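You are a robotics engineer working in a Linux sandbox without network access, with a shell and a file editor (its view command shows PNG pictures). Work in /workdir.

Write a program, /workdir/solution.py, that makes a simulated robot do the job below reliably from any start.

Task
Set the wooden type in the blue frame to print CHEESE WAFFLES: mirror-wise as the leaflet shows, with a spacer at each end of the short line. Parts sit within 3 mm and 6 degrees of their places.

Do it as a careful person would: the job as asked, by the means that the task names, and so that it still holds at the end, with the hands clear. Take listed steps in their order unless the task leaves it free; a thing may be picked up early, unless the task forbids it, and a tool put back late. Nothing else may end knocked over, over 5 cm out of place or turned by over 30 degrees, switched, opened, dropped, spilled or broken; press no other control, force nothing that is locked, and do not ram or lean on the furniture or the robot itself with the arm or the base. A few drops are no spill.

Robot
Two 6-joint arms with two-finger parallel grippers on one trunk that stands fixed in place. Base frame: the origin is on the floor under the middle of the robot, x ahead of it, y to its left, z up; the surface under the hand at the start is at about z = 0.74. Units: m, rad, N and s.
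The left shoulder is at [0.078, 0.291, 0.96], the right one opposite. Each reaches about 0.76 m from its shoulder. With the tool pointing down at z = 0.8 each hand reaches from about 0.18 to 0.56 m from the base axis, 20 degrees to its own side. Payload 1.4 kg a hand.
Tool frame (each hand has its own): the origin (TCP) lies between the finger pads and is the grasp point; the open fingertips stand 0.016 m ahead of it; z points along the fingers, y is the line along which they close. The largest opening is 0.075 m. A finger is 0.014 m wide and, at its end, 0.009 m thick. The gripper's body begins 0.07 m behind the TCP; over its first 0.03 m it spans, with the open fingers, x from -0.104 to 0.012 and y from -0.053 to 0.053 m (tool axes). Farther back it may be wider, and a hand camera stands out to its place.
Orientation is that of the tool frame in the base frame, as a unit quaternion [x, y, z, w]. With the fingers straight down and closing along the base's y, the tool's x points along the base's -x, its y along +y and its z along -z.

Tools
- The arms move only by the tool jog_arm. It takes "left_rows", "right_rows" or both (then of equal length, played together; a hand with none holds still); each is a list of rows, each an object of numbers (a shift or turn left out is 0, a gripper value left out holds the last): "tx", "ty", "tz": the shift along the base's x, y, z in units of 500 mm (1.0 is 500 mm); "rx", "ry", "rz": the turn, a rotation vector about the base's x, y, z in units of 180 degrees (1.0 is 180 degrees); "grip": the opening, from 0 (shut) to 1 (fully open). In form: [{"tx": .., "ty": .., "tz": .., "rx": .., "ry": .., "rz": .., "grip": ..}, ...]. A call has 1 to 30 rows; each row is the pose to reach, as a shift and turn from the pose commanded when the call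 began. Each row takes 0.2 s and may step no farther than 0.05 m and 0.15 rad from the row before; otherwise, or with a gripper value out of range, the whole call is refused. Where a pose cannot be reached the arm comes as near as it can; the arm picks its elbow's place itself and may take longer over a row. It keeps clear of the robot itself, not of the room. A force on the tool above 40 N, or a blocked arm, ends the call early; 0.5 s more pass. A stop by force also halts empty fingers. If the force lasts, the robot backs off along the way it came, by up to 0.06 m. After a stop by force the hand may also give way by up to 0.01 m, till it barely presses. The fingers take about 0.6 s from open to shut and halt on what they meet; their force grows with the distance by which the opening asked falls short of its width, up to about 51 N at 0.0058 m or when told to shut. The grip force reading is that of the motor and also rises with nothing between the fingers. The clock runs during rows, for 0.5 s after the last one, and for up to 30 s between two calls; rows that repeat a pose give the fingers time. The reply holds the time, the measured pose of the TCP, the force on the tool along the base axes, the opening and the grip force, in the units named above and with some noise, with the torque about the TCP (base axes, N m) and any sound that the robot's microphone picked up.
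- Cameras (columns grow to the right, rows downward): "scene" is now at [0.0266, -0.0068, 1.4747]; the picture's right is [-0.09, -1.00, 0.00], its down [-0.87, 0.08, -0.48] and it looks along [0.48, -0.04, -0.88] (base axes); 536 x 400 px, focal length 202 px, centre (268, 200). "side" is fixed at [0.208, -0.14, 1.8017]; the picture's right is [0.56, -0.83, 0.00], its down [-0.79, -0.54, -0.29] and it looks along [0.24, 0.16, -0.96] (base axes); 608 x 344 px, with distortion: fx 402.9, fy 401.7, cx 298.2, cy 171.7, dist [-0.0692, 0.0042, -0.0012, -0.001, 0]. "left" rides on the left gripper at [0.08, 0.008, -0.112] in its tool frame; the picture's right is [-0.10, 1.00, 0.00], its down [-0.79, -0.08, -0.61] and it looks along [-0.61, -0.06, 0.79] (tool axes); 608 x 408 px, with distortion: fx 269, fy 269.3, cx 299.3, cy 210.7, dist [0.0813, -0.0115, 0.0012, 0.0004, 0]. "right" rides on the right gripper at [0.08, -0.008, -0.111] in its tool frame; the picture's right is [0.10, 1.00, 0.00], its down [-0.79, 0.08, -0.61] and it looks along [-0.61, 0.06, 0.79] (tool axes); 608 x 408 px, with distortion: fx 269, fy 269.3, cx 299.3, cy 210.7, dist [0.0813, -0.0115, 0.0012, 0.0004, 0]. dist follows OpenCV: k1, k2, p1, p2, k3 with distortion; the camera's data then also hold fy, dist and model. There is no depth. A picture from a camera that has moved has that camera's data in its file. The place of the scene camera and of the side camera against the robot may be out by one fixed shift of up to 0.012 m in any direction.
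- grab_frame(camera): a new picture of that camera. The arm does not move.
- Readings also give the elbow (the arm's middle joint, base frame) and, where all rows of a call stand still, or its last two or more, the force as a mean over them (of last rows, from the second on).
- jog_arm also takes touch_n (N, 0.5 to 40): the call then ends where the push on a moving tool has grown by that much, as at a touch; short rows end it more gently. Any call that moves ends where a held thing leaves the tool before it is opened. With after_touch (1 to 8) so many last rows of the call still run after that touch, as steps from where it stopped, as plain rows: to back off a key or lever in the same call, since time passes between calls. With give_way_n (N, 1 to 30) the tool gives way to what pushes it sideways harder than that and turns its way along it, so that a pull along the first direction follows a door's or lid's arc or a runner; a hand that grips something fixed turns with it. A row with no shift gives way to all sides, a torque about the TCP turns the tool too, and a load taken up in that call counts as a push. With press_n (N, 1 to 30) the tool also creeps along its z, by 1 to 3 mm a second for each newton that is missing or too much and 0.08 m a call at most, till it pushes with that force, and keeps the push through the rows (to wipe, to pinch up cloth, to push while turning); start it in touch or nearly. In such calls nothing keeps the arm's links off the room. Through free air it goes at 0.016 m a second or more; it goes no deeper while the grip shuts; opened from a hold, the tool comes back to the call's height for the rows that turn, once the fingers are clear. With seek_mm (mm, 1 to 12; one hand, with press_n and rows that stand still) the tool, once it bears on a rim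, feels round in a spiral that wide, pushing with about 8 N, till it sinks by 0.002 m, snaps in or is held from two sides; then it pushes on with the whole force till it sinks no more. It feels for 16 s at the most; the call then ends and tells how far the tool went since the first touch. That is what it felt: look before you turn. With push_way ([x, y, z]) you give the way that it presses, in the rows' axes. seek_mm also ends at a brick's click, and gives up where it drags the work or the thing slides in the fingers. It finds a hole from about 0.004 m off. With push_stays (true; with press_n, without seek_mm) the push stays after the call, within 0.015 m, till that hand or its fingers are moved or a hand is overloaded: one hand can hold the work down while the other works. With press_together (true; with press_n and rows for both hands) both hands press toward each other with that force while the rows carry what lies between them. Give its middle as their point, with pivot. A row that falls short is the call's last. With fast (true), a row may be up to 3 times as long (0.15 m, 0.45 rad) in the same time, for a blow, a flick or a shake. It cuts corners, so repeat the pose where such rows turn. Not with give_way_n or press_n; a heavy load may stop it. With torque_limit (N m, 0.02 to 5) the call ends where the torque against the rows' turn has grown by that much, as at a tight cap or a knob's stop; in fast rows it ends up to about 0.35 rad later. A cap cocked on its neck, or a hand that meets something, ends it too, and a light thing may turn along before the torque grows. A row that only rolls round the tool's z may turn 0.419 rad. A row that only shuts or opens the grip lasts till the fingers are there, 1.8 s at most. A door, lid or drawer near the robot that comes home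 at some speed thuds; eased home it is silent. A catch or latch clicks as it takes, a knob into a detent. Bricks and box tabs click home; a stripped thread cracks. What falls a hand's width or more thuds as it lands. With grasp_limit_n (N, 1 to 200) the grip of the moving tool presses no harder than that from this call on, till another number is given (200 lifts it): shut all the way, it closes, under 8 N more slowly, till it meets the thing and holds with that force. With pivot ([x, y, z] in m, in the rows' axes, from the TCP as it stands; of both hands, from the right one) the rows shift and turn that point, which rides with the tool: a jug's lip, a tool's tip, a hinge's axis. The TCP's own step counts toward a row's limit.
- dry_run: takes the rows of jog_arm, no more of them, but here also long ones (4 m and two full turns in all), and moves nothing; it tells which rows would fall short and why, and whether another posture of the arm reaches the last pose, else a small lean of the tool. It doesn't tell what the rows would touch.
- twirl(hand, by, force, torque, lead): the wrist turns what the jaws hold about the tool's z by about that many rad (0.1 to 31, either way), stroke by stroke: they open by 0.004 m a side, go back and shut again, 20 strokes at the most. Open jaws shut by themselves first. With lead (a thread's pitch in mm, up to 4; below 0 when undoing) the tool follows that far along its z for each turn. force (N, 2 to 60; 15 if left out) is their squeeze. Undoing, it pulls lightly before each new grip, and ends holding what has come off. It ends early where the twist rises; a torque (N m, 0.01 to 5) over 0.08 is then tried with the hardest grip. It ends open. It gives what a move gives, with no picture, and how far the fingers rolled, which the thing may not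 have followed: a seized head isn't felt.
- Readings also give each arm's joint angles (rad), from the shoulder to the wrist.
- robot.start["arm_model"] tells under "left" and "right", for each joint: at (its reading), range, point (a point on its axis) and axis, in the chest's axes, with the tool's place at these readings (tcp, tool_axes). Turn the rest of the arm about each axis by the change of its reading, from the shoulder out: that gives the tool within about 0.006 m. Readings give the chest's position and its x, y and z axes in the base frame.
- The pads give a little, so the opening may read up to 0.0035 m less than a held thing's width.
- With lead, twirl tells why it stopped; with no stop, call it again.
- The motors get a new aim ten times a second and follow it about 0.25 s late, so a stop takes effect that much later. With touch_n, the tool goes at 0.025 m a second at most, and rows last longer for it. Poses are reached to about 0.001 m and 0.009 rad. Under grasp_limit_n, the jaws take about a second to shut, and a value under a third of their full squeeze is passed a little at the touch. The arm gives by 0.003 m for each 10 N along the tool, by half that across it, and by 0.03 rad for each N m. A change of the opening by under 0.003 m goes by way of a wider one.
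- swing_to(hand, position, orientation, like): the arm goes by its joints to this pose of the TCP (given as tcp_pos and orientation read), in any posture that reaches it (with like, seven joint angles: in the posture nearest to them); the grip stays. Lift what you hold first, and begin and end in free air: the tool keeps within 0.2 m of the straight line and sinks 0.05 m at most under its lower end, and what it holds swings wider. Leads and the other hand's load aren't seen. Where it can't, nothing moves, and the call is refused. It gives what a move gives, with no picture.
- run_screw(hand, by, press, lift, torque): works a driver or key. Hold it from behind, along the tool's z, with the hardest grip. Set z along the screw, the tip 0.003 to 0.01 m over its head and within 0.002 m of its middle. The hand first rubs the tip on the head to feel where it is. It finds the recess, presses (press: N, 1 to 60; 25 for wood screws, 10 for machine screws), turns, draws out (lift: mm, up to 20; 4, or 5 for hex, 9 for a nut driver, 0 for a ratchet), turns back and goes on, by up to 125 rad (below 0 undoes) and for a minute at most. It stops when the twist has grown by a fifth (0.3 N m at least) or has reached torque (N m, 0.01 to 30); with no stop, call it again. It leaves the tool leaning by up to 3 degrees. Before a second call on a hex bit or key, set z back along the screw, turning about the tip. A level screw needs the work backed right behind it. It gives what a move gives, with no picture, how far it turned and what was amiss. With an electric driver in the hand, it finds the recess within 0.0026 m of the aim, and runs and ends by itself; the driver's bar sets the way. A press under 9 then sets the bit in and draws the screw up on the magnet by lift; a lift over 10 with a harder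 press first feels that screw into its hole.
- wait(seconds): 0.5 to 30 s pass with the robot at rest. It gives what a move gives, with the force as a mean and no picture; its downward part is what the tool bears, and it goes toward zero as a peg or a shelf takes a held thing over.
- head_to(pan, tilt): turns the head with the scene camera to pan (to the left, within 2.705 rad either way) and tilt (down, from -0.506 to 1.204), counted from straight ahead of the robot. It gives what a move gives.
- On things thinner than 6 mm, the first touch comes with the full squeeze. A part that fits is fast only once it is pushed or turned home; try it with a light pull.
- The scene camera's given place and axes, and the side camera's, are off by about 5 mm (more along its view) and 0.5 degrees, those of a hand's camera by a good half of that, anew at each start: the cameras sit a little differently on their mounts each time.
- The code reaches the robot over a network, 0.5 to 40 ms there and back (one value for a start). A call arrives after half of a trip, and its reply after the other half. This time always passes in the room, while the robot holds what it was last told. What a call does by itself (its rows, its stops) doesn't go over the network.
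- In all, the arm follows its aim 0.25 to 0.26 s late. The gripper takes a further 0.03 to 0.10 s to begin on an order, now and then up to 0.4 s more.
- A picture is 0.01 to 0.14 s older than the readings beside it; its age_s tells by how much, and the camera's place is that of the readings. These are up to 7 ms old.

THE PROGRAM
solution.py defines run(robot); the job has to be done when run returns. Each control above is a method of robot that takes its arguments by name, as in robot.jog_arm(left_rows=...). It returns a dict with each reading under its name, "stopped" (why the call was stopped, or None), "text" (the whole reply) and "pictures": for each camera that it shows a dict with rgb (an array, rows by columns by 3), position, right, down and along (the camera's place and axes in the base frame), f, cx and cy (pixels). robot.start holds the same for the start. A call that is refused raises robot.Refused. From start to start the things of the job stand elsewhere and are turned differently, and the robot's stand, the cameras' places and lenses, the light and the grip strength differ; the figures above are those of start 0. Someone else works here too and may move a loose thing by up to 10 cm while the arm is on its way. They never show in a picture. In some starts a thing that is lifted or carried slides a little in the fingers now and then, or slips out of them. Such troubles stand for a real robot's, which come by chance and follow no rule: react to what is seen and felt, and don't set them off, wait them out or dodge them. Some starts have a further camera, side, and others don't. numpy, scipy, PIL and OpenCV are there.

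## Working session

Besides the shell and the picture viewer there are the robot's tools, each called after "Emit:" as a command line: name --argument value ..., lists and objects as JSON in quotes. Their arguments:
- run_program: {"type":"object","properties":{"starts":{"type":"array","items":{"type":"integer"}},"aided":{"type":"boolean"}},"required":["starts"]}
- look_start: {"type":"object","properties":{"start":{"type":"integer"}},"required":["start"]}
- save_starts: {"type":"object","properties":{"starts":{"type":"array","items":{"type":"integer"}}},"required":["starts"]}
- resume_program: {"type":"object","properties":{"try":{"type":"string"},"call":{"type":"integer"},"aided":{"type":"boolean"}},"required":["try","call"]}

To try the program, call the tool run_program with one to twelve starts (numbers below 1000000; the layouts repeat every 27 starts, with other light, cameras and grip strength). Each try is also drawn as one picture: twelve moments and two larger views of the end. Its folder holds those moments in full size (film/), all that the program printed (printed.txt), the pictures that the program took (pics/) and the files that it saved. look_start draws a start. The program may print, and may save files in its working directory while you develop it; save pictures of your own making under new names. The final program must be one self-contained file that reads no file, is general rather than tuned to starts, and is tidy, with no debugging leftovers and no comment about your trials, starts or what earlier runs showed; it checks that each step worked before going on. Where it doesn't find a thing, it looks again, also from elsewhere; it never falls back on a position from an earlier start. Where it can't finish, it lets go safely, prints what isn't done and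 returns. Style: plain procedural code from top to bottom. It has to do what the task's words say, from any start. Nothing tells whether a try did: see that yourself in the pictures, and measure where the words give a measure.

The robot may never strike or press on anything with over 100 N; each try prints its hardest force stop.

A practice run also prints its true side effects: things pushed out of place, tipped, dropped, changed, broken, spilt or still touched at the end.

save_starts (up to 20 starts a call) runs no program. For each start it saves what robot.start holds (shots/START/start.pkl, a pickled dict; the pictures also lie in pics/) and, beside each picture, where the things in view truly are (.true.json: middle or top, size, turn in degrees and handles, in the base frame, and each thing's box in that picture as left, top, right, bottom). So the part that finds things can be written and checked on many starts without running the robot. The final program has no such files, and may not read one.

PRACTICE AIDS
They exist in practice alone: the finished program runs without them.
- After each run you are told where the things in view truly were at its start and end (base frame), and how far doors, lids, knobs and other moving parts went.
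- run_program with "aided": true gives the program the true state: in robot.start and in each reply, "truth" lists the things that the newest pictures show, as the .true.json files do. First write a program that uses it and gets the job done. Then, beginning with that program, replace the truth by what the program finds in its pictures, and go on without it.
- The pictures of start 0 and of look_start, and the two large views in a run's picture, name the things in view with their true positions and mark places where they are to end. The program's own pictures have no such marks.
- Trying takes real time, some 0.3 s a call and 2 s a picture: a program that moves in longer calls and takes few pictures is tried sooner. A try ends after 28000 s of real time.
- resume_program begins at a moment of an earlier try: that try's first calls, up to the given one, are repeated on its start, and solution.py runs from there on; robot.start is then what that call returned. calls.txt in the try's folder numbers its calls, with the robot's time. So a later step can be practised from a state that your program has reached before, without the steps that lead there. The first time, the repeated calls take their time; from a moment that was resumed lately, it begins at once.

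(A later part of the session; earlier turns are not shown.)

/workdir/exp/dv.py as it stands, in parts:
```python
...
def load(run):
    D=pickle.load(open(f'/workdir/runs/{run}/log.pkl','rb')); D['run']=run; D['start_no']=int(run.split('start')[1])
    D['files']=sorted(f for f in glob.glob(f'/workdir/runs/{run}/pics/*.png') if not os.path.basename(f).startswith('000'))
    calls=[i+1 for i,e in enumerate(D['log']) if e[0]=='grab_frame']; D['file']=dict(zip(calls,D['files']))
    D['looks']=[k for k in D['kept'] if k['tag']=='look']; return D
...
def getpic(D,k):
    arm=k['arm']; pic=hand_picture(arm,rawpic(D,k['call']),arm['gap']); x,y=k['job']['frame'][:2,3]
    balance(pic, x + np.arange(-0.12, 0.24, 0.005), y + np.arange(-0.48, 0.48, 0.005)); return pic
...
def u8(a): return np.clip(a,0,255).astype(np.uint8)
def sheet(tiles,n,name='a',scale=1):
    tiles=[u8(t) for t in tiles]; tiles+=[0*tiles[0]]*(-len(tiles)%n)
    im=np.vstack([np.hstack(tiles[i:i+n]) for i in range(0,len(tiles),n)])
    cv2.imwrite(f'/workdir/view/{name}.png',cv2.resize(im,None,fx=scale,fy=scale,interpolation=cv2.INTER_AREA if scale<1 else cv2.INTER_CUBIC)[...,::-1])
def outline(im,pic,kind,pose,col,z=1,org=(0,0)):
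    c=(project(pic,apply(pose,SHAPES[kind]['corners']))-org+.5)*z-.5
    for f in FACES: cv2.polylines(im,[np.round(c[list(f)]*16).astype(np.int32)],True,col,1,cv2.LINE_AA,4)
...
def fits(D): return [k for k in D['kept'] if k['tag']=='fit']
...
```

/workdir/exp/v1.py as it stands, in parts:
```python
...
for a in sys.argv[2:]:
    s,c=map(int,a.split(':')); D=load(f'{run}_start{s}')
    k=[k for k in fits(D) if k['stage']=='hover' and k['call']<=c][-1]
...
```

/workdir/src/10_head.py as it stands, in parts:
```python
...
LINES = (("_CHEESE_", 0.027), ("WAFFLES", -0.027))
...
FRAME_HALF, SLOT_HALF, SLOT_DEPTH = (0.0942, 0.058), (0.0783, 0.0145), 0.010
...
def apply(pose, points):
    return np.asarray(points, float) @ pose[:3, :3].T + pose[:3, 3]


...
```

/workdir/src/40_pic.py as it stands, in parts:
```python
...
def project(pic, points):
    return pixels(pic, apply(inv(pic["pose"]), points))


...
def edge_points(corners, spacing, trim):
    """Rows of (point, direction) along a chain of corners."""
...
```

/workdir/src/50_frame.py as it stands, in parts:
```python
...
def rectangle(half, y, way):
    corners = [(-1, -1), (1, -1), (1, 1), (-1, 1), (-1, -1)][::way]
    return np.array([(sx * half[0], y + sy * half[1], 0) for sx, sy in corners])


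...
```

```bash
cd /workdir/exp; sed -n '/^\[475 /,/^\[493 /p' ../runs/016_start49/notes.txt | cut -c1-150; cat > v2.py <<'E'
from dv import *
T=[]; run=sys.argv[1]
for a in sys.argv[2:]:
    s,c=map(int,a.split(':')); D=load(f'{run}_start{s}')
    k=[k for k in fits(D) if k['stage']=='held' and k['call']<=c][-1]
    pic=getpic(D,k); half=110; z=2; u=project(pic,apply(k['guess'],[0,0,0])); org=np.round(u).astype(int)-half
    im=cv2.resize(u8(cv2.getRectSubPix(pic['rgb'],(2*half,2*half),tuple(org+half-.5))),None,fx=z,fy=z,interpolation=cv2.INTER_CUBIC)
    outline(im,pic,k['kind'],k['guess'],(0,255,0),z,org)
    for _,y in LINES:
        c_=(project(pic,apply(k['frame'],edge_points(rectangle(SLOT_HALF,y,1),.002,0)[:,:3]))-org+.5)*z-.5
        for p in c_: cv2.circle(im,tuple(np.round(p).astype(int).tolist()),1,(255,0,0),-1)
    cv2.putText(im,a,(4,14),0,.5,(255,255,0)); T.append(im)
sheet(T,3)
E
python3 v2.py 016 49:492 43:312 42:344 42:380 32:249 42:244
```

```text
(no output)
```

View /workdir/view/a.png

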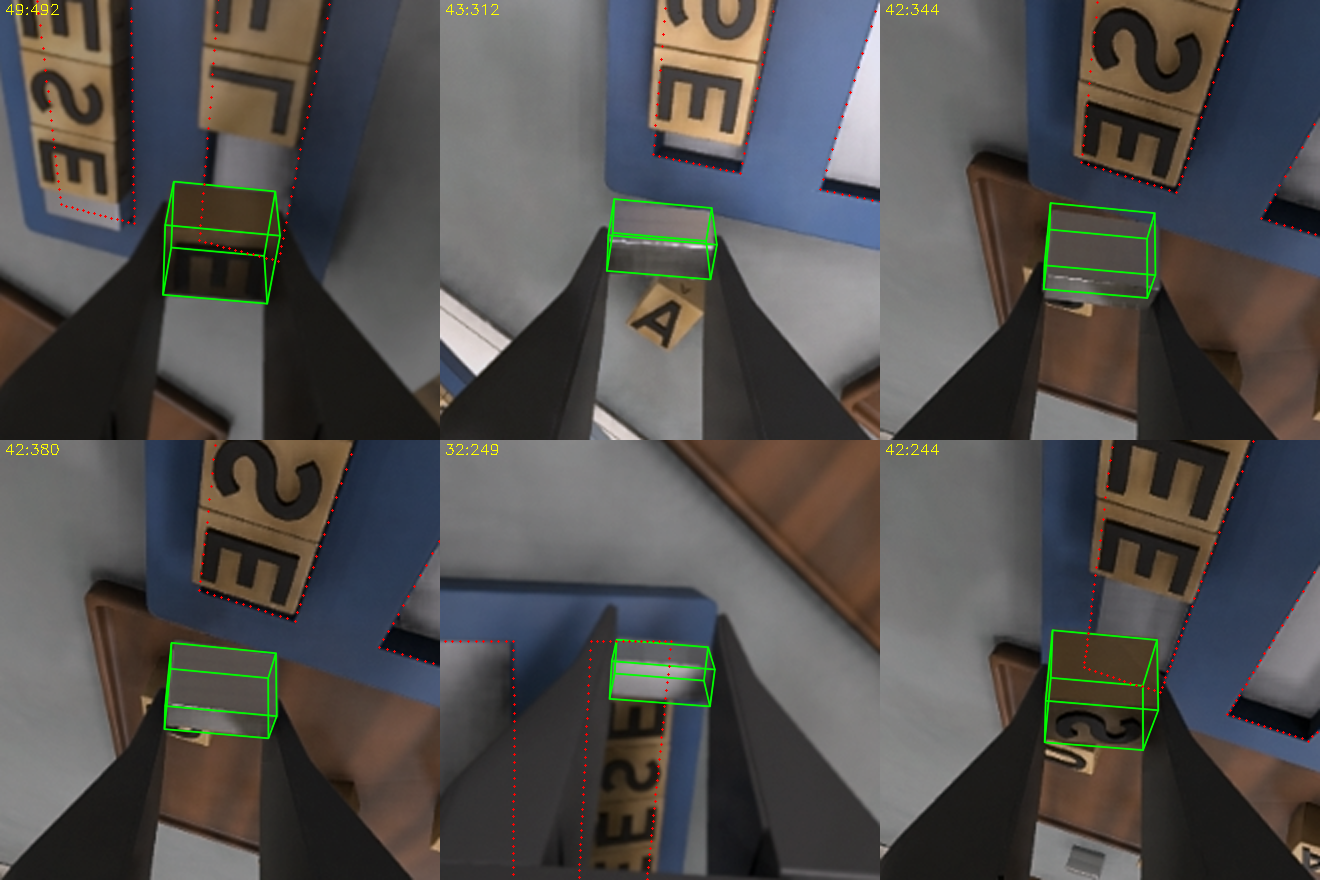

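```bash
cd /workdir && wc -l src/* && cat src/10_head.py src/20_arm.py src/30_room.py
```

```text
   98 src/10_head.py
  157 src/20_arm.py
   83 src/30_room.py
  124 src/40_pic.py
  192 src/50_frame.py
  287 src/60_parts.py
   66 src/70_survey.py
  157 src/75_plan.py
  295 src/80_handle.py
   24 src/90_run.py
 1483 total
"""Sets wooden type in the blue frame so that it prints CHEESE WAFFLES.

Poses are 4x4 matrices in the base frame. A part's axes: x across its width, y to
the head of its letter, z up, with the origin in the middle of its underside. The
frame's axes: x along the slots, y to the head of the page, origin on its top face.
"""
import itertools

import cv2
import numpy as np
from scipy.optimize import least_squares
from scipy.spatial.transform import Rotation

# The lines in the leaflet's order. Each is set from right to left; '_' is a spacer.
LINES = (("_CHEESE_", 0.027), ("WAFFLES", -0.027))

TABLE, TRAY, RIM = 0.740, 0.745, 0.762
FRAME_HALF, SLOT_HALF, SLOT_DEPTH = (0.0942, 0.058), (0.0783, 0.0145), 0.010
BLOCK, SPACER, RELIEF = (0.022, 0.028, 0.022), (0.011, 0.028, 0.020), 0.0014
LEAFLET_HALF = 0.21

UPPER, FORE, BEND, WRIST, HAND, OFFSET = 0.264, 0.252, 0.2415, 0.074, 0.166, 0.044
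LOW = np.array([-2.5, -1.53, 0.45, -1.53, -1.53, -2.059])
HIGH = np.array([2.5, 2.05, 3.05, 1.53, 1.53, 2.059])
PARKED = np.array([0.0, -1.0, 2.0, 1.45, 0.0, 0.0])
BACKLASH = np.array([3.0, 1.5, 0.4, 1.2, 2.3, 1.3]) * 1e-3
FRICTION = np.array([[-7, -28, -17, -15, -16, -16], [7, 25, 14, 10, 15, 16]]) * 1e-3
SAG = np.array([0, 8, -16, 28, 0, 0]) * 1e-3
FULL_GAP, TIP = 0.075, 0.016


# ---------------------------------------------------------------- geometry

def shift(x, y, z):
    pose = np.eye(4)
    pose[:3, 3] = x, y, z
    return pose


def turn(axis, angle):
    pose = np.eye(4)
    i, j = (axis + 1) % 3, (axis + 2) % 3
    pose[i, i] = pose[j, j] = np.cos(angle)
    pose[j, i], pose[i, j] = np.sin(angle), -np.sin(angle)
    return pose


def twist(six):
    pose = shift(*six[:3])
    pose[:3, :3] = cv2.Rodrigues(np.array(six[3:], float))[0]
    return pose


def untwist(pose):
    return np.r_[pose[:3, 3], Rotation.from_matrix(pose[:3, :3]).as_rotvec()]


def inv(pose):
    return np.linalg.inv(pose)


def apply(pose, points):
    return np.asarray(points, float) @ pose[:3, :3].T + pose[:3, 3]


def step(to, start):
    """Shift and rotation vector, in base axes, that lead from one pose to another."""
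    spin = Rotation.from_matrix(to[:3, :3] @ start[:3, :3].T).as_rotvec()
    return np.r_[to[:3, 3] - start[:3, 3], spin]


def blend(start, to, share):
    change = step(to, start) * share
    pose = twist(np.r_[0, 0, 0, change[3:]]) @ start
    pose[:3, 3] = start[:3, 3] + change[:3]
    return pose


def heading(pose):
    return np.arctan2(pose[1, 0], pose[0, 0])


def level(x, y, z, yaw):
    return shift(x, y, z) @ turn(2, yaw)


def apart(a, b):
    return np.linalg.norm(a[:2, 3] - b[:2, 3])


def outside(pose, half, points):
    """How far points lie outside a level rectangle; below zero inside it."""
    return (np.abs(apply(inv(pose), points)[..., :2]) - half).max(-1)


def pointing_down(yaw, pitch=0.0, roll=0.0):
    return turn(2, yaw) @ np.diag([-1.0, 1, -1, 1]) @ turn(1, pitch) @ turn(0, roll)


# ---------------------------------------------------------------- the arms

def forward(side, q):
    return (shift(0.06, 0.3 * side, 0.96) @ turn(2, q[0]) @ shift(0.02, 0, 0) @ turn(1, q[1])
            @ shift(0, 0, UPPER) @ turn(1, q[2] - BEND) @ shift(0, 0, FORE) @ turn(1, q[3] + BEND)
            @ shift(0, 0, WRIST) @ turn(0, q[4]) @ shift(0, 0, HAND) @ turn(2, q[5])
            @ shift(OFFSET, 0, 0))


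def inverse(side, poses):
    x, z = poses[..., :3, 0], poses[..., :3, 2]
    wrist = poses[..., :3, 3] - OFFSET * x - HAND * z - (0.06, 0.3 * side, 0.96)
    swing = np.arctan2(wrist[..., 1], wrist[..., 0])
    c, s = np.cos(swing), np.sin(swing)
    lean = np.arcsin(np.clip(s * z[..., 0] - c * z[..., 1], -1, 1))
    dip = np.arctan2(c * z[..., 0] + s * z[..., 1], z[..., 2]) % (2 * np.pi)
    out = np.hypot(wrist[..., 0], wrist[..., 1]) - 0.02 - WRIST * np.sin(dip)
    up = wrist[..., 2] - WRIST * np.cos(dip)
    elbow = np.arccos(np.clip((out**2 + up**2 - UPPER**2 - FORE**2) / (2 * UPPER * FORE), -1, 1))
    shoulder = np.arctan2(out, up) - np.arctan2(FORE * np.sin(elbow), UPPER + FORE * np.cos(elbow))
    along, across = c * x[..., 0] + s * x[..., 1], c * x[..., 1] - s * x[..., 0]
    roll = np.arctan2(
        np.sin(lean) * (along * np.sin(dip) + x[..., 2] * np.cos(dip)) + across * np.cos(lean),
        along * np.cos(dip) - x[..., 2] * np.sin(dip))
    return np.stack([swing, shoulder, elbow + BEND, dip - shoulder - elbow - BEND, lean, roll], -1)


def motor_angles(reply, name, side):
    a = reply[name + "_joint angles"]
    return np.array([-side * a[0], a[1], a[3], a[4], -side * (a[5] - np.pi / 2), -side * a[6]])


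def make_arm(robot, name, side):
    mount = (shift(0.0801, 0.0079 * side, -0.1113) @ turn(1, -0.6565) @ turn(0, 0.06 * side)
             @ turn(2, np.pi / 2 + 0.082 * side))
    return dict(name=name, side=side, mount=mount, offset=np.zeros(6), sag=SAG.copy(),
                lead=FRICTION.copy(), play=np.zeros(6), command=None, gap=FULL_GAP, squeeze=0.0,
                motors=motor_angles(robot.start, name, side), parked=False)


def bias(arm, q):
    """How far the links stand from their motors' readings: fixed offsets, and sag under weight."""
    upper = q[..., 1]
    fore = upper + q[..., 2] - BEND
    dip = upper + q[..., 2] + q[..., 3]
    load = [0 * dip, np.sin(upper), np.sin(fore), np.sin(dip), np.sin(q[..., 4]) * np.cos(dip), 0 * dip]
    return arm["offset"] + arm["sag"] * np.stack(load, -1)


def links(arm):
    return arm["motors"] + arm["play"] + bias(arm, arm["motors"])


def tool_pose(arm):
    return forward(arm["side"], links(arm))


def joint_room(arm, q):
    motors = q - bias(arm, q)
    return np.minimum(np.minimum(motors - LOW, HIGH - motors).min(-1), q[..., 2] - LOW[2] + 0.05)


def take_readings(arm, reply):
    motors = motor_angles(reply, arm["name"], arm["side"])
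    arm["play"] = np.clip(arm["play"] - (motors - arm["motors"]), -BACKLASH, BACKLASH)
    arm.update(motors=motors, gap=reply[arm["name"] + "_finger_gap"], squeeze=reply[arm["name"] + "_grasp_force"])


def jog(robot, arm, changes, gap=None, **options):
    """Plays rows, given as shifts and turns from the commanded pose; False if they were cut short."""
    scaled = np.array(changes) / (0.5, 0.5, 0.5, np.pi, np.pi, np.pi)
    rows = [dict(zip(("tx", "ty", "tz", "rx", "ry", "rz"), row)) for row in scaled.tolist()]
    if gap is not None:
        rows = [dict(row, grip=min(1.0, gap / FULL_GAP)) for row in rows]
    try:
        reply = robot.jog_arm(**{arm["name"] + "_rows": rows}, **options)
    except robot.Refused:
        return False
    take_readings(arm, reply)
    return not reply["stopped"]


def swing(robot, arm, motors):
    """A move to an absolute pose, after which the commanded pose is known."""
    pose = forward(arm["side"], np.clip(motors, LOW + 0.02, HIGH - 0.02))
    quaternion = Rotation.from_matrix(pose[:3, :3]).as_quat()
    try:
        reply = robot.swing_to(hand=arm["name"], position=pose[:3, 3].tolist(), orientation=quaternion.tolist())
    except robot.Refused:
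        arm["command"] = forward(arm["side"], arm["motors"])
        return
    take_readings(arm, reply)
    arm["command"] = forward(arm["side"], arm["motors"]) if reply["stopped"] else pose


def regain(robot, arm):
    """After a move that was cut short: rise into free air and take the arm in hand again."""
    rise = np.clip(RIM + 0.075 - tool_pose(arm)[2, 3], 0, 0.07)
    jog(robot, arm, [(0, 0, rise * k / 4, 0, 0, 0) for k in (1, 2, 3, 4, 4)])
    swing(robot, arm, arm["motors"])
    jog(robot, arm, [np.zeros(6)])


def follow(robot, arm, path, gap=None, touching=False):
    """Runs through link angles, one set a row. Each motor is led ahead by its joint's friction
    and backlash; the lead is learnt from where the free moves come to rest."""
    side, start = arm["side"], links(arm)
    path = np.array(path)
    still = np.abs(path - start).max(0) < 0.0012
    way, poses = np.sign(path[-1] - start), []
    for before, q in zip(np.r_[[start], path], path):
        way = np.where(np.abs(q - before) > 3e-4, np.sign(q - before), way)
        moving = q - bias(arm, q) + way * BACKLASH + np.where(way > 0, arm["lead"][1], arm["lead"][0])
        aim = np.clip(np.where(still, arm["motors"] + arm["lead"].mean(0), moving), LOW + 0.004, HIGH - 0.004)
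        poses.append(forward(side, aim))
    poses.append(poses[-1])
    arm["parked"], done = False, True
    for first in range(0, len(poses), 30):
        batch = poses[first:first + 30]
        strides = np.array([step(b, a) for a, b in zip([arm["command"]] + batch, batch)])
        fast = (np.linalg.norm(strides.reshape(-1, 2, 3), axis=2) > (0.048, 0.145)).any()
        done = jog(robot, arm, [step(pose, arm["command"]) for pose in batch], gap, fast=bool(fast))
        arm["command"] = batch[-1]
        if not done:
            break
    if not done or (np.abs(step(forward(side, path[-1]), tool_pose(arm))) > (0.035,) * 3 + (0.15,) * 3).any():
        regain(robot, arm)
        return False
    if not touching and path[-1, 1] > PARKED[1] + 0.3 and np.abs(aim - arm["motors"]).max() < 0.07:
        for j in np.flatnonzero((path[-1] - path[max(0, len(path) - 6)]) * way > 0.008):
            lead = arm["lead"][int(way[j] > 0)]
            lead[j] += 0.4 * np.clip(aim[j] - arm["motors"][j] - lead[j], -0.02, 0.02)
    return True


def eased(rows):
    return (1 - np.cos(np.pi * np.arange(1, rows + 1) / rows)) / 2


def straight(arm, start, to, pace=0.015):
    """Link angles along a straight line of the tool."""
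    change = step(to, start)
    rows = int(max(np.linalg.norm(change[:3]) / pace, np.linalg.norm(change[3:]) / (4.5 * pace))) + 2
    return list(inverse(arm["side"], np.array([blend(start, to, share) for share in eased(rows)])))


def go_straight(robot, arm, to, gap=None, touching=False, pace=0.015):
    return follow(robot, arm, straight(arm, tool_pose(arm), to, pace), gap, touching)


def set_gap(robot, arm, gap, **options):
    if not jog(robot, arm, [np.zeros(6)], gap, **options):
        regain(robot, arm)
        return False
    return True


# ---------------------------------------------------------------- keeping clear

# Balls (x, y, z, radius) in the tool frame that enclose the camera, the gripper's body and the wrist.
HAND_BALLS = np.array(
    [(0.085, y, -0.122, 0.028) for y in (-0.012, 0.012)] + [(0.04, 0, -0.13, 0.03)]
    + [(x, y, -0.087, 0.02) for x in (-0.087, -0.046, -0.005) for y in (-0.045, 0, 0.045)]
    + [(-0.044, 0, z, 0.042) for z in (-0.13, -0.18, -0.24)] + [(-0.03, 0, -0.045, 0.025)])


def clearance(job, arm, poses):
    """The least distance of the hand, at each of these poses, from what stands in the room."""
    at = HAND_BALLS[:, :3] @ np.swapaxes(poses[..., :3, :3], -1, -2) + poses[..., None, :3, 3]
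    x, y, z = np.moveaxis(at, -1, 0)
    behind, along, _ = np.moveaxis(apply(inv(job["leaflet"]), at), -1, 0)
    leaflet = np.maximum.reduce([0.34 * (z - TABLE) - 0.94 * behind, np.abs(along) - LEAFLET_HALF - 0.02,
                                 z - TABLE - 0.32])
    plate = np.maximum.reduce([x - 0.18, np.abs(y) - 0.42, np.abs(z - 0.9) - 0.03])
    other_hand = np.maximum.reduce([x - 0.24, y * arm["side"] + 0.22, 1.03 - z])
    roller = np.maximum(job["left"] - y, z - TABLE - 0.08)
    gaps = [z - TRAY - 0.005, y - job["wall"], leaflet, plate, other_hand, roller, job["left"] + 0.14 - y]
    low = z.min() < RIM + 0.06
    for pose, reach in standing(job) if low else ():
        gaps.append(np.maximum(np.hypot(x - pose[0, 3], y - pose[1, 3]) - reach, z - RIM - 0.013))
    return (np.minimum.reduce(gaps) - HAND_BALLS[:, 3]).min(-1)


def standing(job):
    """What stands on the table, as upright cylinders."""
    halves = [(job["frame"] @ shift(x, 0, 0), 0.075) for x in (-0.045, 0.045)]
    return halves + [(part["pose"], 0.02) for part in job["parts"]]


def allowed(job, arm, poses, margin=0.006, room=0.05):
    q = inverse(arm["side"], poses)
    return (joint_room(arm, q) > room) & (clearance(job, arm, poses) > margin)


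def sweep(arm, start, to):
    """A joint-space path that is raised wherever the tool would dip under its two ends."""
    side = arm["side"]
    first, last = forward(side, start), forward(side, to)
    rows = int(max(np.linalg.norm(step(last, first)[:3]) / 0.04, np.abs(to - start).max() / 0.16)) + 3
    path = []
    for share in eased(rows):
        q = start + (to - start) * share
        dip = min(first[2, 3], last[2, 3]) - forward(side, q)[2, 3]
        raised = inverse(side, shift(0, 0, max(dip, 0)) @ forward(side, q))
        path.append(raised if joint_room(arm, raised) > 0.02 else q)
    return path


def travel(robot, job, arm, to, gap=None):
    """Takes a hand through free air to these link angles; the other arm is parked first."""
    for other in job["arms"]:
        if other is not arm and not other["parked"]:
            park(robot, job, other)
    start, routes = links(arm), []
    middle = (start + to) / 2
    drawn_in = [np.r_[q[0], -0.05, 1.6, 1.35, 0, q[5]] for q in (start, middle, to)]
    for stops in ([], drawn_in[1:2], drawn_in[::2]):
        ends = [start] + stops + [to]
        path = [q for a, b in zip(ends, ends[1:]) for q in sweep(arm, a, b)]
        poses = np.array([forward(arm["side"], q) for q in [start] + path])
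        gaps = clearance(job, arm, poses)
        worst = min(gaps.min() - min(gaps[0], gaps[-1], 0.015),
                    poses[:, 2, 3].min() - min(poses[0, 2, 3], poses[-1, 2, 3]))
        routes.append((min(worst + 0.005, 0), -len(routes), path))
    return follow(robot, arm, max(routes)[2], gap)


def go(robot, job, arm, pose, gap=None):
    return travel(robot, job, arm, inverse(arm["side"], pose), gap)


def park(robot, job, arm):
    arm["parked"] = True
    others = dict(job, arms=[arm])
    for _ in range(3):
        if travel(robot, others, arm, PARKED + bias(arm, PARKED)):
            break
    arm["parked"] = True
```

```bash
cd /workdir && cat src/40_pic.py src/50_frame.py
```

```text
# ---------------------------------------------------------------- pictures

# A finger's outline in the tool frame (mm), with y counted from its pad.
FINGER = np.array([(-70, 0, -70), (-29.3, 0, -15), (-6.5, 0, 16.2), (5.4, 0, 16.2), (5.4, 2.7, 16.2),
                   (7, 6.5, -12.9), (8, 12.5, -30), (10, 24, -56), (10, 24, -78), (10, 0, -78)]) * 1e-3


def blur(image, sigma):
    return cv2.GaussianBlur(image, (0, 0), sigma)


def sample(image, where, border=cv2.BORDER_CONSTANT):
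    where = where.astype(np.float32)
    return cv2.remap(image, where[..., 0], where[..., 1], cv2.INTER_LINEAR, borderMode=border)


def pixels(pic, points):
    """Where points, given in the camera's axes, show in its picture."""
    depth = np.maximum(points[..., 2], 1e-3)
    x, y = np.clip(points[..., 0] / depth, -1.7, 1.7), np.clip(points[..., 1] / depth, -1.7, 1.7)
    k1, k2, p1, p2, k3 = pic["dist"]
    r = x * x + y * y
    bend = 1 + r * (k1 + r * (k2 + r * k3))
    flat = np.stack([x * bend + 2 * p1 * x * y + p2 * (r + 2 * x * x),
                     y * bend + p1 * (r + 2 * y * y) + 2 * p2 * x * y], -1)
    return flat * pic["focal"] + pic["centre"]


def project(pic, points):
    return pixels(pic, apply(inv(pic["pose"]), points))


def plane(xs, ys, z):
    """A grid of points on a level plane: x grows with the columns, y with the rows."""
    x, y = np.meshgrid(xs, ys)
    return np.stack([x, y, np.full_like(x, z)], -1)


def make_picture(raw, pose):
    pic = dict(pose=pose, focal=(raw["f"], raw.get("fy", raw["f"])), centre=(raw["cx"], raw["cy"]),
               dist=raw.get("dist", (0, 0, 0, 0, 0)), rgb=np.asarray(raw["rgb"])[..., :3].astype(np.float32))
    pic["free"] = np.ones(pic["rgb"].shape[:2], np.float32)
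    return pic


def balance(pic, xs, ys):
    """Scales the colours so that the table, seen at these places, is a middle grey."""
    where = project(pic, plane(xs, ys, TABLE))
    colours = sample(pic["rgb"], where)[sample(pic["free"], where) > 0.99]
    colours = colours[(colours.min(1) > 40) & (colours.max(1) < 245)]
    tint, grey, brightness = np.log(colours / colours[:, 1:2]), np.zeros(3), 128
    for spread in (0.25, 0.12, 0.06):
        near = np.abs(tint - grey).max(1, initial=0) < spread
        if near.sum() > 20:
            grey, brightness = np.median(tint[near], 0), np.median(colours[near, 1])
    pic["rgb"] = (pic["rgb"] / np.exp(grey) * 128 / brightness).astype(np.float32)


def warmth(rgb):
    """Above zero for wood, near zero for grey, below zero for blue."""
    return (rgb[..., 0] - rgb[..., 2]) / (rgb[..., 0] + rgb[..., 2] + 20)


def hand_picture(arm, raw, gap):
    pic = make_picture(raw, tool_pose(arm) @ arm["mount"])
    for side in (-1, 1):
        finger = (FINGER + (0, gap / 2, 0)) * (1, side, 1)
        cv2.fillPoly(pic["free"], [pixels(pic, apply(inv(arm["mount"]), finger)).astype(np.int32)], 0)
    cv2.rectangle(pic["free"], (85, 296), (525, pic["free"].shape[0]), 0, -1)
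    pic["free"] = cv2.erode(pic["free"], np.ones((7, 7), np.uint8))
    return pic


def look(robot, job, arm):
    pic = hand_picture(arm, robot.grab_frame(camera=arm["name"])["pictures"][arm["name"]], arm["gap"])
    x, y = job["frame"][:2, 3]
    balance(pic, x + np.arange(-0.12, 0.24, 0.005), y + np.arange(-0.48, 0.48, 0.005))
    keep("look", arm=arm, job=job, pic=pic)
    return pic


def edge_points(corners, spacing, trim):
    """Rows of (point, direction) along a chain of corners."""
    rows = []
    for a, b in zip(corners, corners[1:]):
        length = np.linalg.norm(b - a)
        count = int(np.clip(length / spacing, 3, 50))
        for s in np.linspace(min(trim, length / 4), length - min(trim, length / 4), count):
            rows.append(np.r_[a + (b - a) * s / length, (b - a) / length])
    return np.array(rows)


def fit_edges(pic, field, pose, edges, spread, reaches):
    """Moves a body, posed in the camera's axes, till its edges lie where the field falls steeply."""
    x, spread = np.zeros(6), np.array(spread)
    for reach in reaches:
        points = apply(pose @ twist(x), edges[:, :3])
        at = pixels(pic, points)
        along = pixels(pic, apply(pose @ twist(x), edges[:, :3] + 1e-3 * edges[:, 3:])) - at
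        along /= np.linalg.norm(along, axis=1, keepdims=True) + 1e-9
        out = along[:, ::-1] * (1, -1)
        span = np.arange(-reach - 2, reach + 2.01, 0.5)
        lines = at[:, None] + span[:, None] * out[:, None]
        profile = sum(sample(field, lines + k * along[:, None], cv2.BORDER_REPLICATE) for k in (-1, 0, 1)) / 3
        fall, span = profile[:, :-4] - profile[:, 4:], span[2:-2]
        peak = np.clip((fall * np.exp(-0.5 * (span / reach)**2)).argmax(1), 2, len(span) - 3)
        a, b, c = (fall[np.arange(len(peak)), peak + k] for k in (-2, 0, 2))
        offset = span[peak] + np.clip(0.5 * (a - c) / np.minimum(a - 2 * b + c, -1e-6), -1, 1)
        found = at + offset[:, None] * out
        free = sample(pic["free"], np.stack([at + 3 * out, at - 3 * out, found], 1)).min(1)
        in_view = (points[:, 2] > 0.03) & (free > 0.99)
        use = in_view & (b > 6) & (b >= a) & (b >= c)
        if use.sum() < 30:
            return None
        for _ in range(4):
            misses = [((pixels(pic, apply(pose @ twist(x + nudge), edges[use, :3])) - found[use]) * out[use]).sum(1)
                      for nudge in np.eye(7, 6, -1) * 1e-5]
            miss, slopes = misses[0], (np.array(misses[1:]) - misses[0]) / 1e-5
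            weighted = slopes / (1 + (6 * miss / reach)**2) / (reach / 3)**2
            information = weighted @ slopes.T + np.diag(spread**-2.0)
            x = x - np.linalg.solve(information, weighted @ miss + x / spread**2)
    return dict(pose=pose @ twist(x), share=(np.abs(miss) < 1).sum() / in_view.sum(), count=use.sum())


# ---------------------------------------------------------------- the frame, the room and the calibration

def rectangle(half, y, way):
    corners = [(-1, -1), (1, -1), (1, 1), (-1, 1), (-1, -1)][::way]
    return np.array([(sx * half[0], y + sy * half[1], 0) for sx, sy in corners])


OUTER_EDGES = edge_points(rectangle(FRAME_HALF, 0, -1), 0.002, 0.006)
SLOT_EDGES = np.vstack([edge_points(rectangle(SLOT_HALF, y, 1), 0.002, 0.003) for _, y in LINES])


def match_frame(pic, guess, reach, spread):
    """The level pose near a guess at which the frame's shape covers the most blue."""
    cell, half = 0.003, 0.12
    blue = (np.clip((-warmth(pic["rgb"]) - 0.05) / 0.1, 0, 1) * pic["free"]).astype(np.float32)
    span, own = np.arange(-reach - half, reach + half, cell), np.arange(-half, half + 1e-6, cell)
    view = sample(blue, project(pic, plane(guess[0, 3] + span, guess[1, 3] + span, RIM)))
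    best = (-np.inf, guess)
    for yaw in heading(guess) + np.arange(-spread, spread + 1e-6, 0.04):
        x, y, _ = np.moveaxis(np.abs(apply(turn(2, -yaw), plane(own, own, 0))), -1, 0)
        slots = (x < SLOT_HALF[0]) & (np.abs(y - LINES[0][1]) < SLOT_HALF[1])
        top = (x < FRAME_HALF[0]) & (y < FRAME_HALF[1]) & ~slots
        template = 2.0 * top - ((x < FRAME_HALF[0] + 0.012) & (y < FRAME_HALF[1] + 0.012))
        scores = cv2.matchTemplate(view, template.astype(np.float32), cv2.TM_CCORR) / top.sum()
        row, column = np.unravel_index(scores.argmax(), scores.shape)
        if scores.max() > best[0]:
            best = scores.max(), level(guess[0, 3] + span[column] + half, guess[1, 3] + span[row] + half, RIM, yaw)
    return best


def fit_frame(pic, guess, spread, reaches, least=100):
    """Fits the edges of the frame's top, but for those beyond which its equally blue sides show."""
    eye = (inv(guess) @ pic["pose"])[:3, 3]
    sharp = np.cross(OUTER_EDGES[:, 3:], eye - OUTER_EDGES[:, :3])[:, 2] < 0.005
    blue = np.maximum(pic["rgb"][..., 2] - pic["rgb"][..., 0], -10)
    fit = fit_edges(pic, blue, inv(pic["pose"]) @ guess, np.r_[OUTER_EDGES[sharp], SLOT_EDGES], spread, reaches)
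    return fit if fit and fit["share"] > 0.65 and fit["count"] > least else None


def match_leaflet(pic, frame):
    """The line along which bare table gives way to white paper: the foot of the leaflet."""
    xs, ys, best = np.arange(0.05, 0.42, 0.003), np.arange(-0.5, 0.5, 0.005), (-np.inf, None)
    for yaw in np.arange(-0.35, 0.351, 0.015):
        axes = level(frame[0, 3], frame[1, 3], TABLE, yaw)
        view = sample(pic["rgb"], project(pic, apply(axes, plane(xs, ys, 0))))
        bright = view.mean(2) + 1
        bare = cv2.erode(np.float32((np.abs(bright - 112) < 45) & (np.abs(warmth(view)) < 0.12)), np.ones((1, 5)))
        rise = np.clip((bright[:, 6:] / bright[:, 2:-4] - 1.03) / 0.15, 0, 1) * bare[:, :-6]
        scores = cv2.blur(rise, (1, int(2 * LEAFLET_HALF / 0.005)), borderType=cv2.BORDER_CONSTANT)
        scores = blur(scores, 1)
        row, column = np.unravel_index(scores.argmax(), scores.shape)
        if scores.max() > best[0]:
            best = scores.max(), axes @ shift(xs[column + 4], ys[row], 0)
    return best


def see_room(robot, job, pan):
    """Finds the frame, the leaflet, the trays and the table's end with the head's camera."""
    robot.head_to(pan=pan, tilt=0.95)
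    raw = robot.grab_frame(camera="scene")["pictures"]["scene"]
    pose = shift(*raw["position"])
    pose[:3, :3] = Rotation.from_matrix(np.array([raw["right"], raw["down"], raw["along"]]).T).as_matrix()
    pic = make_picture(raw, pose)
    balance(pic, np.arange(0.35, 0.7, 0.005), np.arange(-0.45, 0.45, 0.005))
    score, frame = match_frame(pic, level(0.42, 0, RIM, -np.pi / 2), 0.3, np.pi / 2)
    if score < 0.35:
        return False
    xs, ys = frame[0, 3] + np.arange(-0.2, 0.5, 0.005), frame[1, 3] + np.arange(-0.75, 0.68, 0.005)
    view = sample(pic["rgb"], project(pic, plane(xs, ys, TABLE)))

    score, job["leaflet"] = match_leaflet(pic, frame)
    note("leaflet", score)
    if score < 0.25:
        return False
    logs = np.log(blur(view, 1) + 10)
    steps = np.linalg.norm(np.median(logs[2:, 50:] - logs[:-2, 50:], axis=1), axis=1)
    job["wall"] = ys[1:-1][steps[ys[1:-1] < frame[1, 3] - 0.44].argmax()]
    smooth = cv2.medianBlur(np.clip(view, 0, 255).astype(np.uint8), 13).astype(np.float32)
    brown = np.uint8(warmth(smooth) > 0.08)
    boxes = cv2.connectedComponentsWithStats(cv2.morphologyEx(brown, cv2.MORPH_OPEN, np.ones((19, 19)), borderValue=0))[2]
    job["trays"] = [(shift(xs[x:x + wide].mean(), ys[y:y + tall].mean(), TRAY), 0.0025 * np.array((wide, tall)) - 0.003)
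                    for x, y, wide, tall, _ in boxes[1:] if abs(ys[y:y + tall].mean() - frame[1, 3]) < 0.36 and x < 45]
    beyond = ys[(ys > frame[1, 3] + 0.46) & brown[:, 20:70].any(1)]
    job["frame"], job["left"] = frame, beyond.min(initial=frame[1, 3] + 0.58) - 0.04
    note("left", job["left"] - frame[1, 3])
    return True


def viewpoint(arm, point, height, yaw, pitch, roll=0.0):
    """The tool pose whose camera, at this height over a point, sees it clear of the fingers."""
    camera = pointing_down(yaw, pitch, roll) @ arm["mount"]
    ray = camera[:3, :3] @ (0, -0.36, 1)
    camera[:3, 3] = point + ray * height / ray[2]
    return camera @ inv(arm["mount"])


def bearing(arm, point):
    return np.arctan2(point[1] - 0.3 * arm["side"], point[0] - 0.06)


def vantages(robot, job, arm, aims, points, margin):
    """Free tool poses over the aims, and for each of them which of the points its camera sees well."""
    stances = list(itertools.product((0.3, 0.24), (-1.75, -1.3, -0.6, 0, 0.6, 1.3, 1.75), (0.3, 0.05, -0.2), (-0.35, 0, 0.35)))
    poses = np.array([viewpoint(arm, aim, height, bearing(arm, aim) + yaw, pitch, roll)
                      for aim in aims for height, yaw, pitch, roll in stances])
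    poses = poses[allowed(job, arm, poses, margin, 0.08) & (poses[:, 2, 3] > RIM + 0.04 + margin)]
    if not len(poses):
        return poses, np.zeros((0, len(points)), bool)
    pic = hand_picture(arm, robot.start["pictures"][arm["name"]], FULL_GAP)
    free = cv2.erode(pic["free"], np.ones((25, 25), np.uint8), borderValue=0)
    cameras = poses @ arm["mount"]
    rays = points - cameras[:, None, :3, 3]
    length = np.linalg.norm(rays, axis=-1)
    clear = sample(free, pixels(pic, rays @ cameras[:, :3, :3])) > 0.99
    return poses, clear & (length < 0.4) & (-rays[..., 2] > 0.68 * length)


def frame_views(robot, job, arm):
    """Pictures of the frame from postures that differ from one another in every joint."""
    aims = job["frame"][:3, 3] + plane((-0.12, -0.06, 0), arm["side"] * np.array((0, 0.06, 0.12)), 0).reshape(-1, 3)
    poses, seen = vantages(robot, job, arm, aims, apply(job["frame"], SLOT_EDGES[::8, :3]), 0.035)
    share = seen.mean(1)
    postures = inverse(arm["side"], poses[share >= min(0.9, share.max(initial=0) - 0.15)])
    chosen, views, pics = list(postures[:1]), [], []
    while len(chosen) < min(8, len(postures)):
        unlike = np.linalg.norm((postures[:, None] - chosen) * (2, 2, 1.5, 1.5, 1.5, 0.7), axis=2).min(1)
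        chosen.append(postures[unlike.argmax()])
    for posture in sorted(chosen, key=lambda q: q[5]):
        if travel(robot, job, arm, posture, FULL_GAP):
            pics.append(look(robot, job, arm))
            guess = match_frame(pics[-1], job["frame"], 0.12, 0.3)[1]
            fit = fit_frame(pics[-1], guess, [0.03] * 3 + [0.1] * 3, (14, 9, 6, 4, 3, 3))
            if fit:
                views.append(dict(arm=arm, motors=arm["motors"], play=arm["play"], frame=fit["pose"]))
    return views, pics


def fit_fingers(arm, pics):
    """Corrects the camera's place on the hand from where the open fingers show."""
    finger = edge_points(FINGER[1:7], 0.0025, 0.002) + (0, FULL_GAP / 2, 0, 0, 0, 0)
    edges = np.r_[finger, finger * (1, -1, 1, -1, 1, -1)]
    dark = -np.mean([np.minimum(pic["rgb"].mean(2), 110) for pic in pics], 0)
    whole = dict(pics[0], free=np.ones_like(dark))
    fit = fit_edges(whole, dark, inv(arm["mount"]), edges, [0.004] * 3 + [0.001] * 3, (12, 12, 8, 5, 3, 3))
    if fit and fit["share"] > 0.6:
        arm["mount"] = inv(fit["pose"])


def fit_arms(job, views):
    """Finds each arm's joint offsets and sag, and the frame's pose, from the views of the frame."""
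    def corrected(arm, x):
        x = x[:15] if arm["side"] > 0 else x[15:30]
        tips = shift(0, 0, TIP)
        return dict(arm, offset=x[:6], sag=SAG + x[6:12],
                    mount=tips @ twist(np.r_[0, 0, 0, x[12:]]) @ inv(tips) @ arm["mount"])

    def misses(x):
        frame = job["frame"] @ twist(np.r_[x[30:33], 0, 0, x[33]])
        rows = []
        for view in views:
            arm = dict(corrected(view["arm"], x), motors=view["motors"], play=view["play"])
            rows.append(untwist(inv(frame) @ tool_pose(arm) @ arm["mount"] @ view["frame"]))
        return np.array(rows) / (0.001, 0.001, 0.001, 0.004, 0.004, 0.003)

    spread = np.r_[np.tile([0.04] * 6 + [0.008] * 6 + [0.005] * 3, 2), 0.03, 0.03, 0.001, 0.1]
    x = least_squares(lambda x: np.r_[misses(x).ravel(), x / spread], np.zeros(34), x_scale=spread,
                      loss="soft_l1", f_scale=2).x
    worst = np.abs(misses(x)).max(1)
    job["frame"] = job["frame"] @ twist(np.r_[x[30:32], 0, 0, 0, x[33]])
    for arm in job["arms"]:
        arm.update(corrected(arm, x))
    return worst


def calibrate(robot, job):
    views = []
    for arm in job["arms"]:
        own, pics = frame_views(robot, job, arm)
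        if len(own) < 4:
            return False
        fit_fingers(arm, pics)
        views += own
    first = job["frame"]
    worst = fit_arms(job, views)
    error = np.r_[job["frame"][:2, 3] - first[:2, 3], 0]
    if np.linalg.norm(error) < 0.03:
        job.update(leaflet=shift(*error) @ job["leaflet"], wall=job["wall"] + error[1],
                   trays=[(shift(*error) @ pose, half) for pose, half in job["trays"]])
    note("calibrated", len(views), worst.round(1), job["frame"][:3, 3], [(a["offset"] * 1e3).round(1) for a in job["arms"]])
    return True
```

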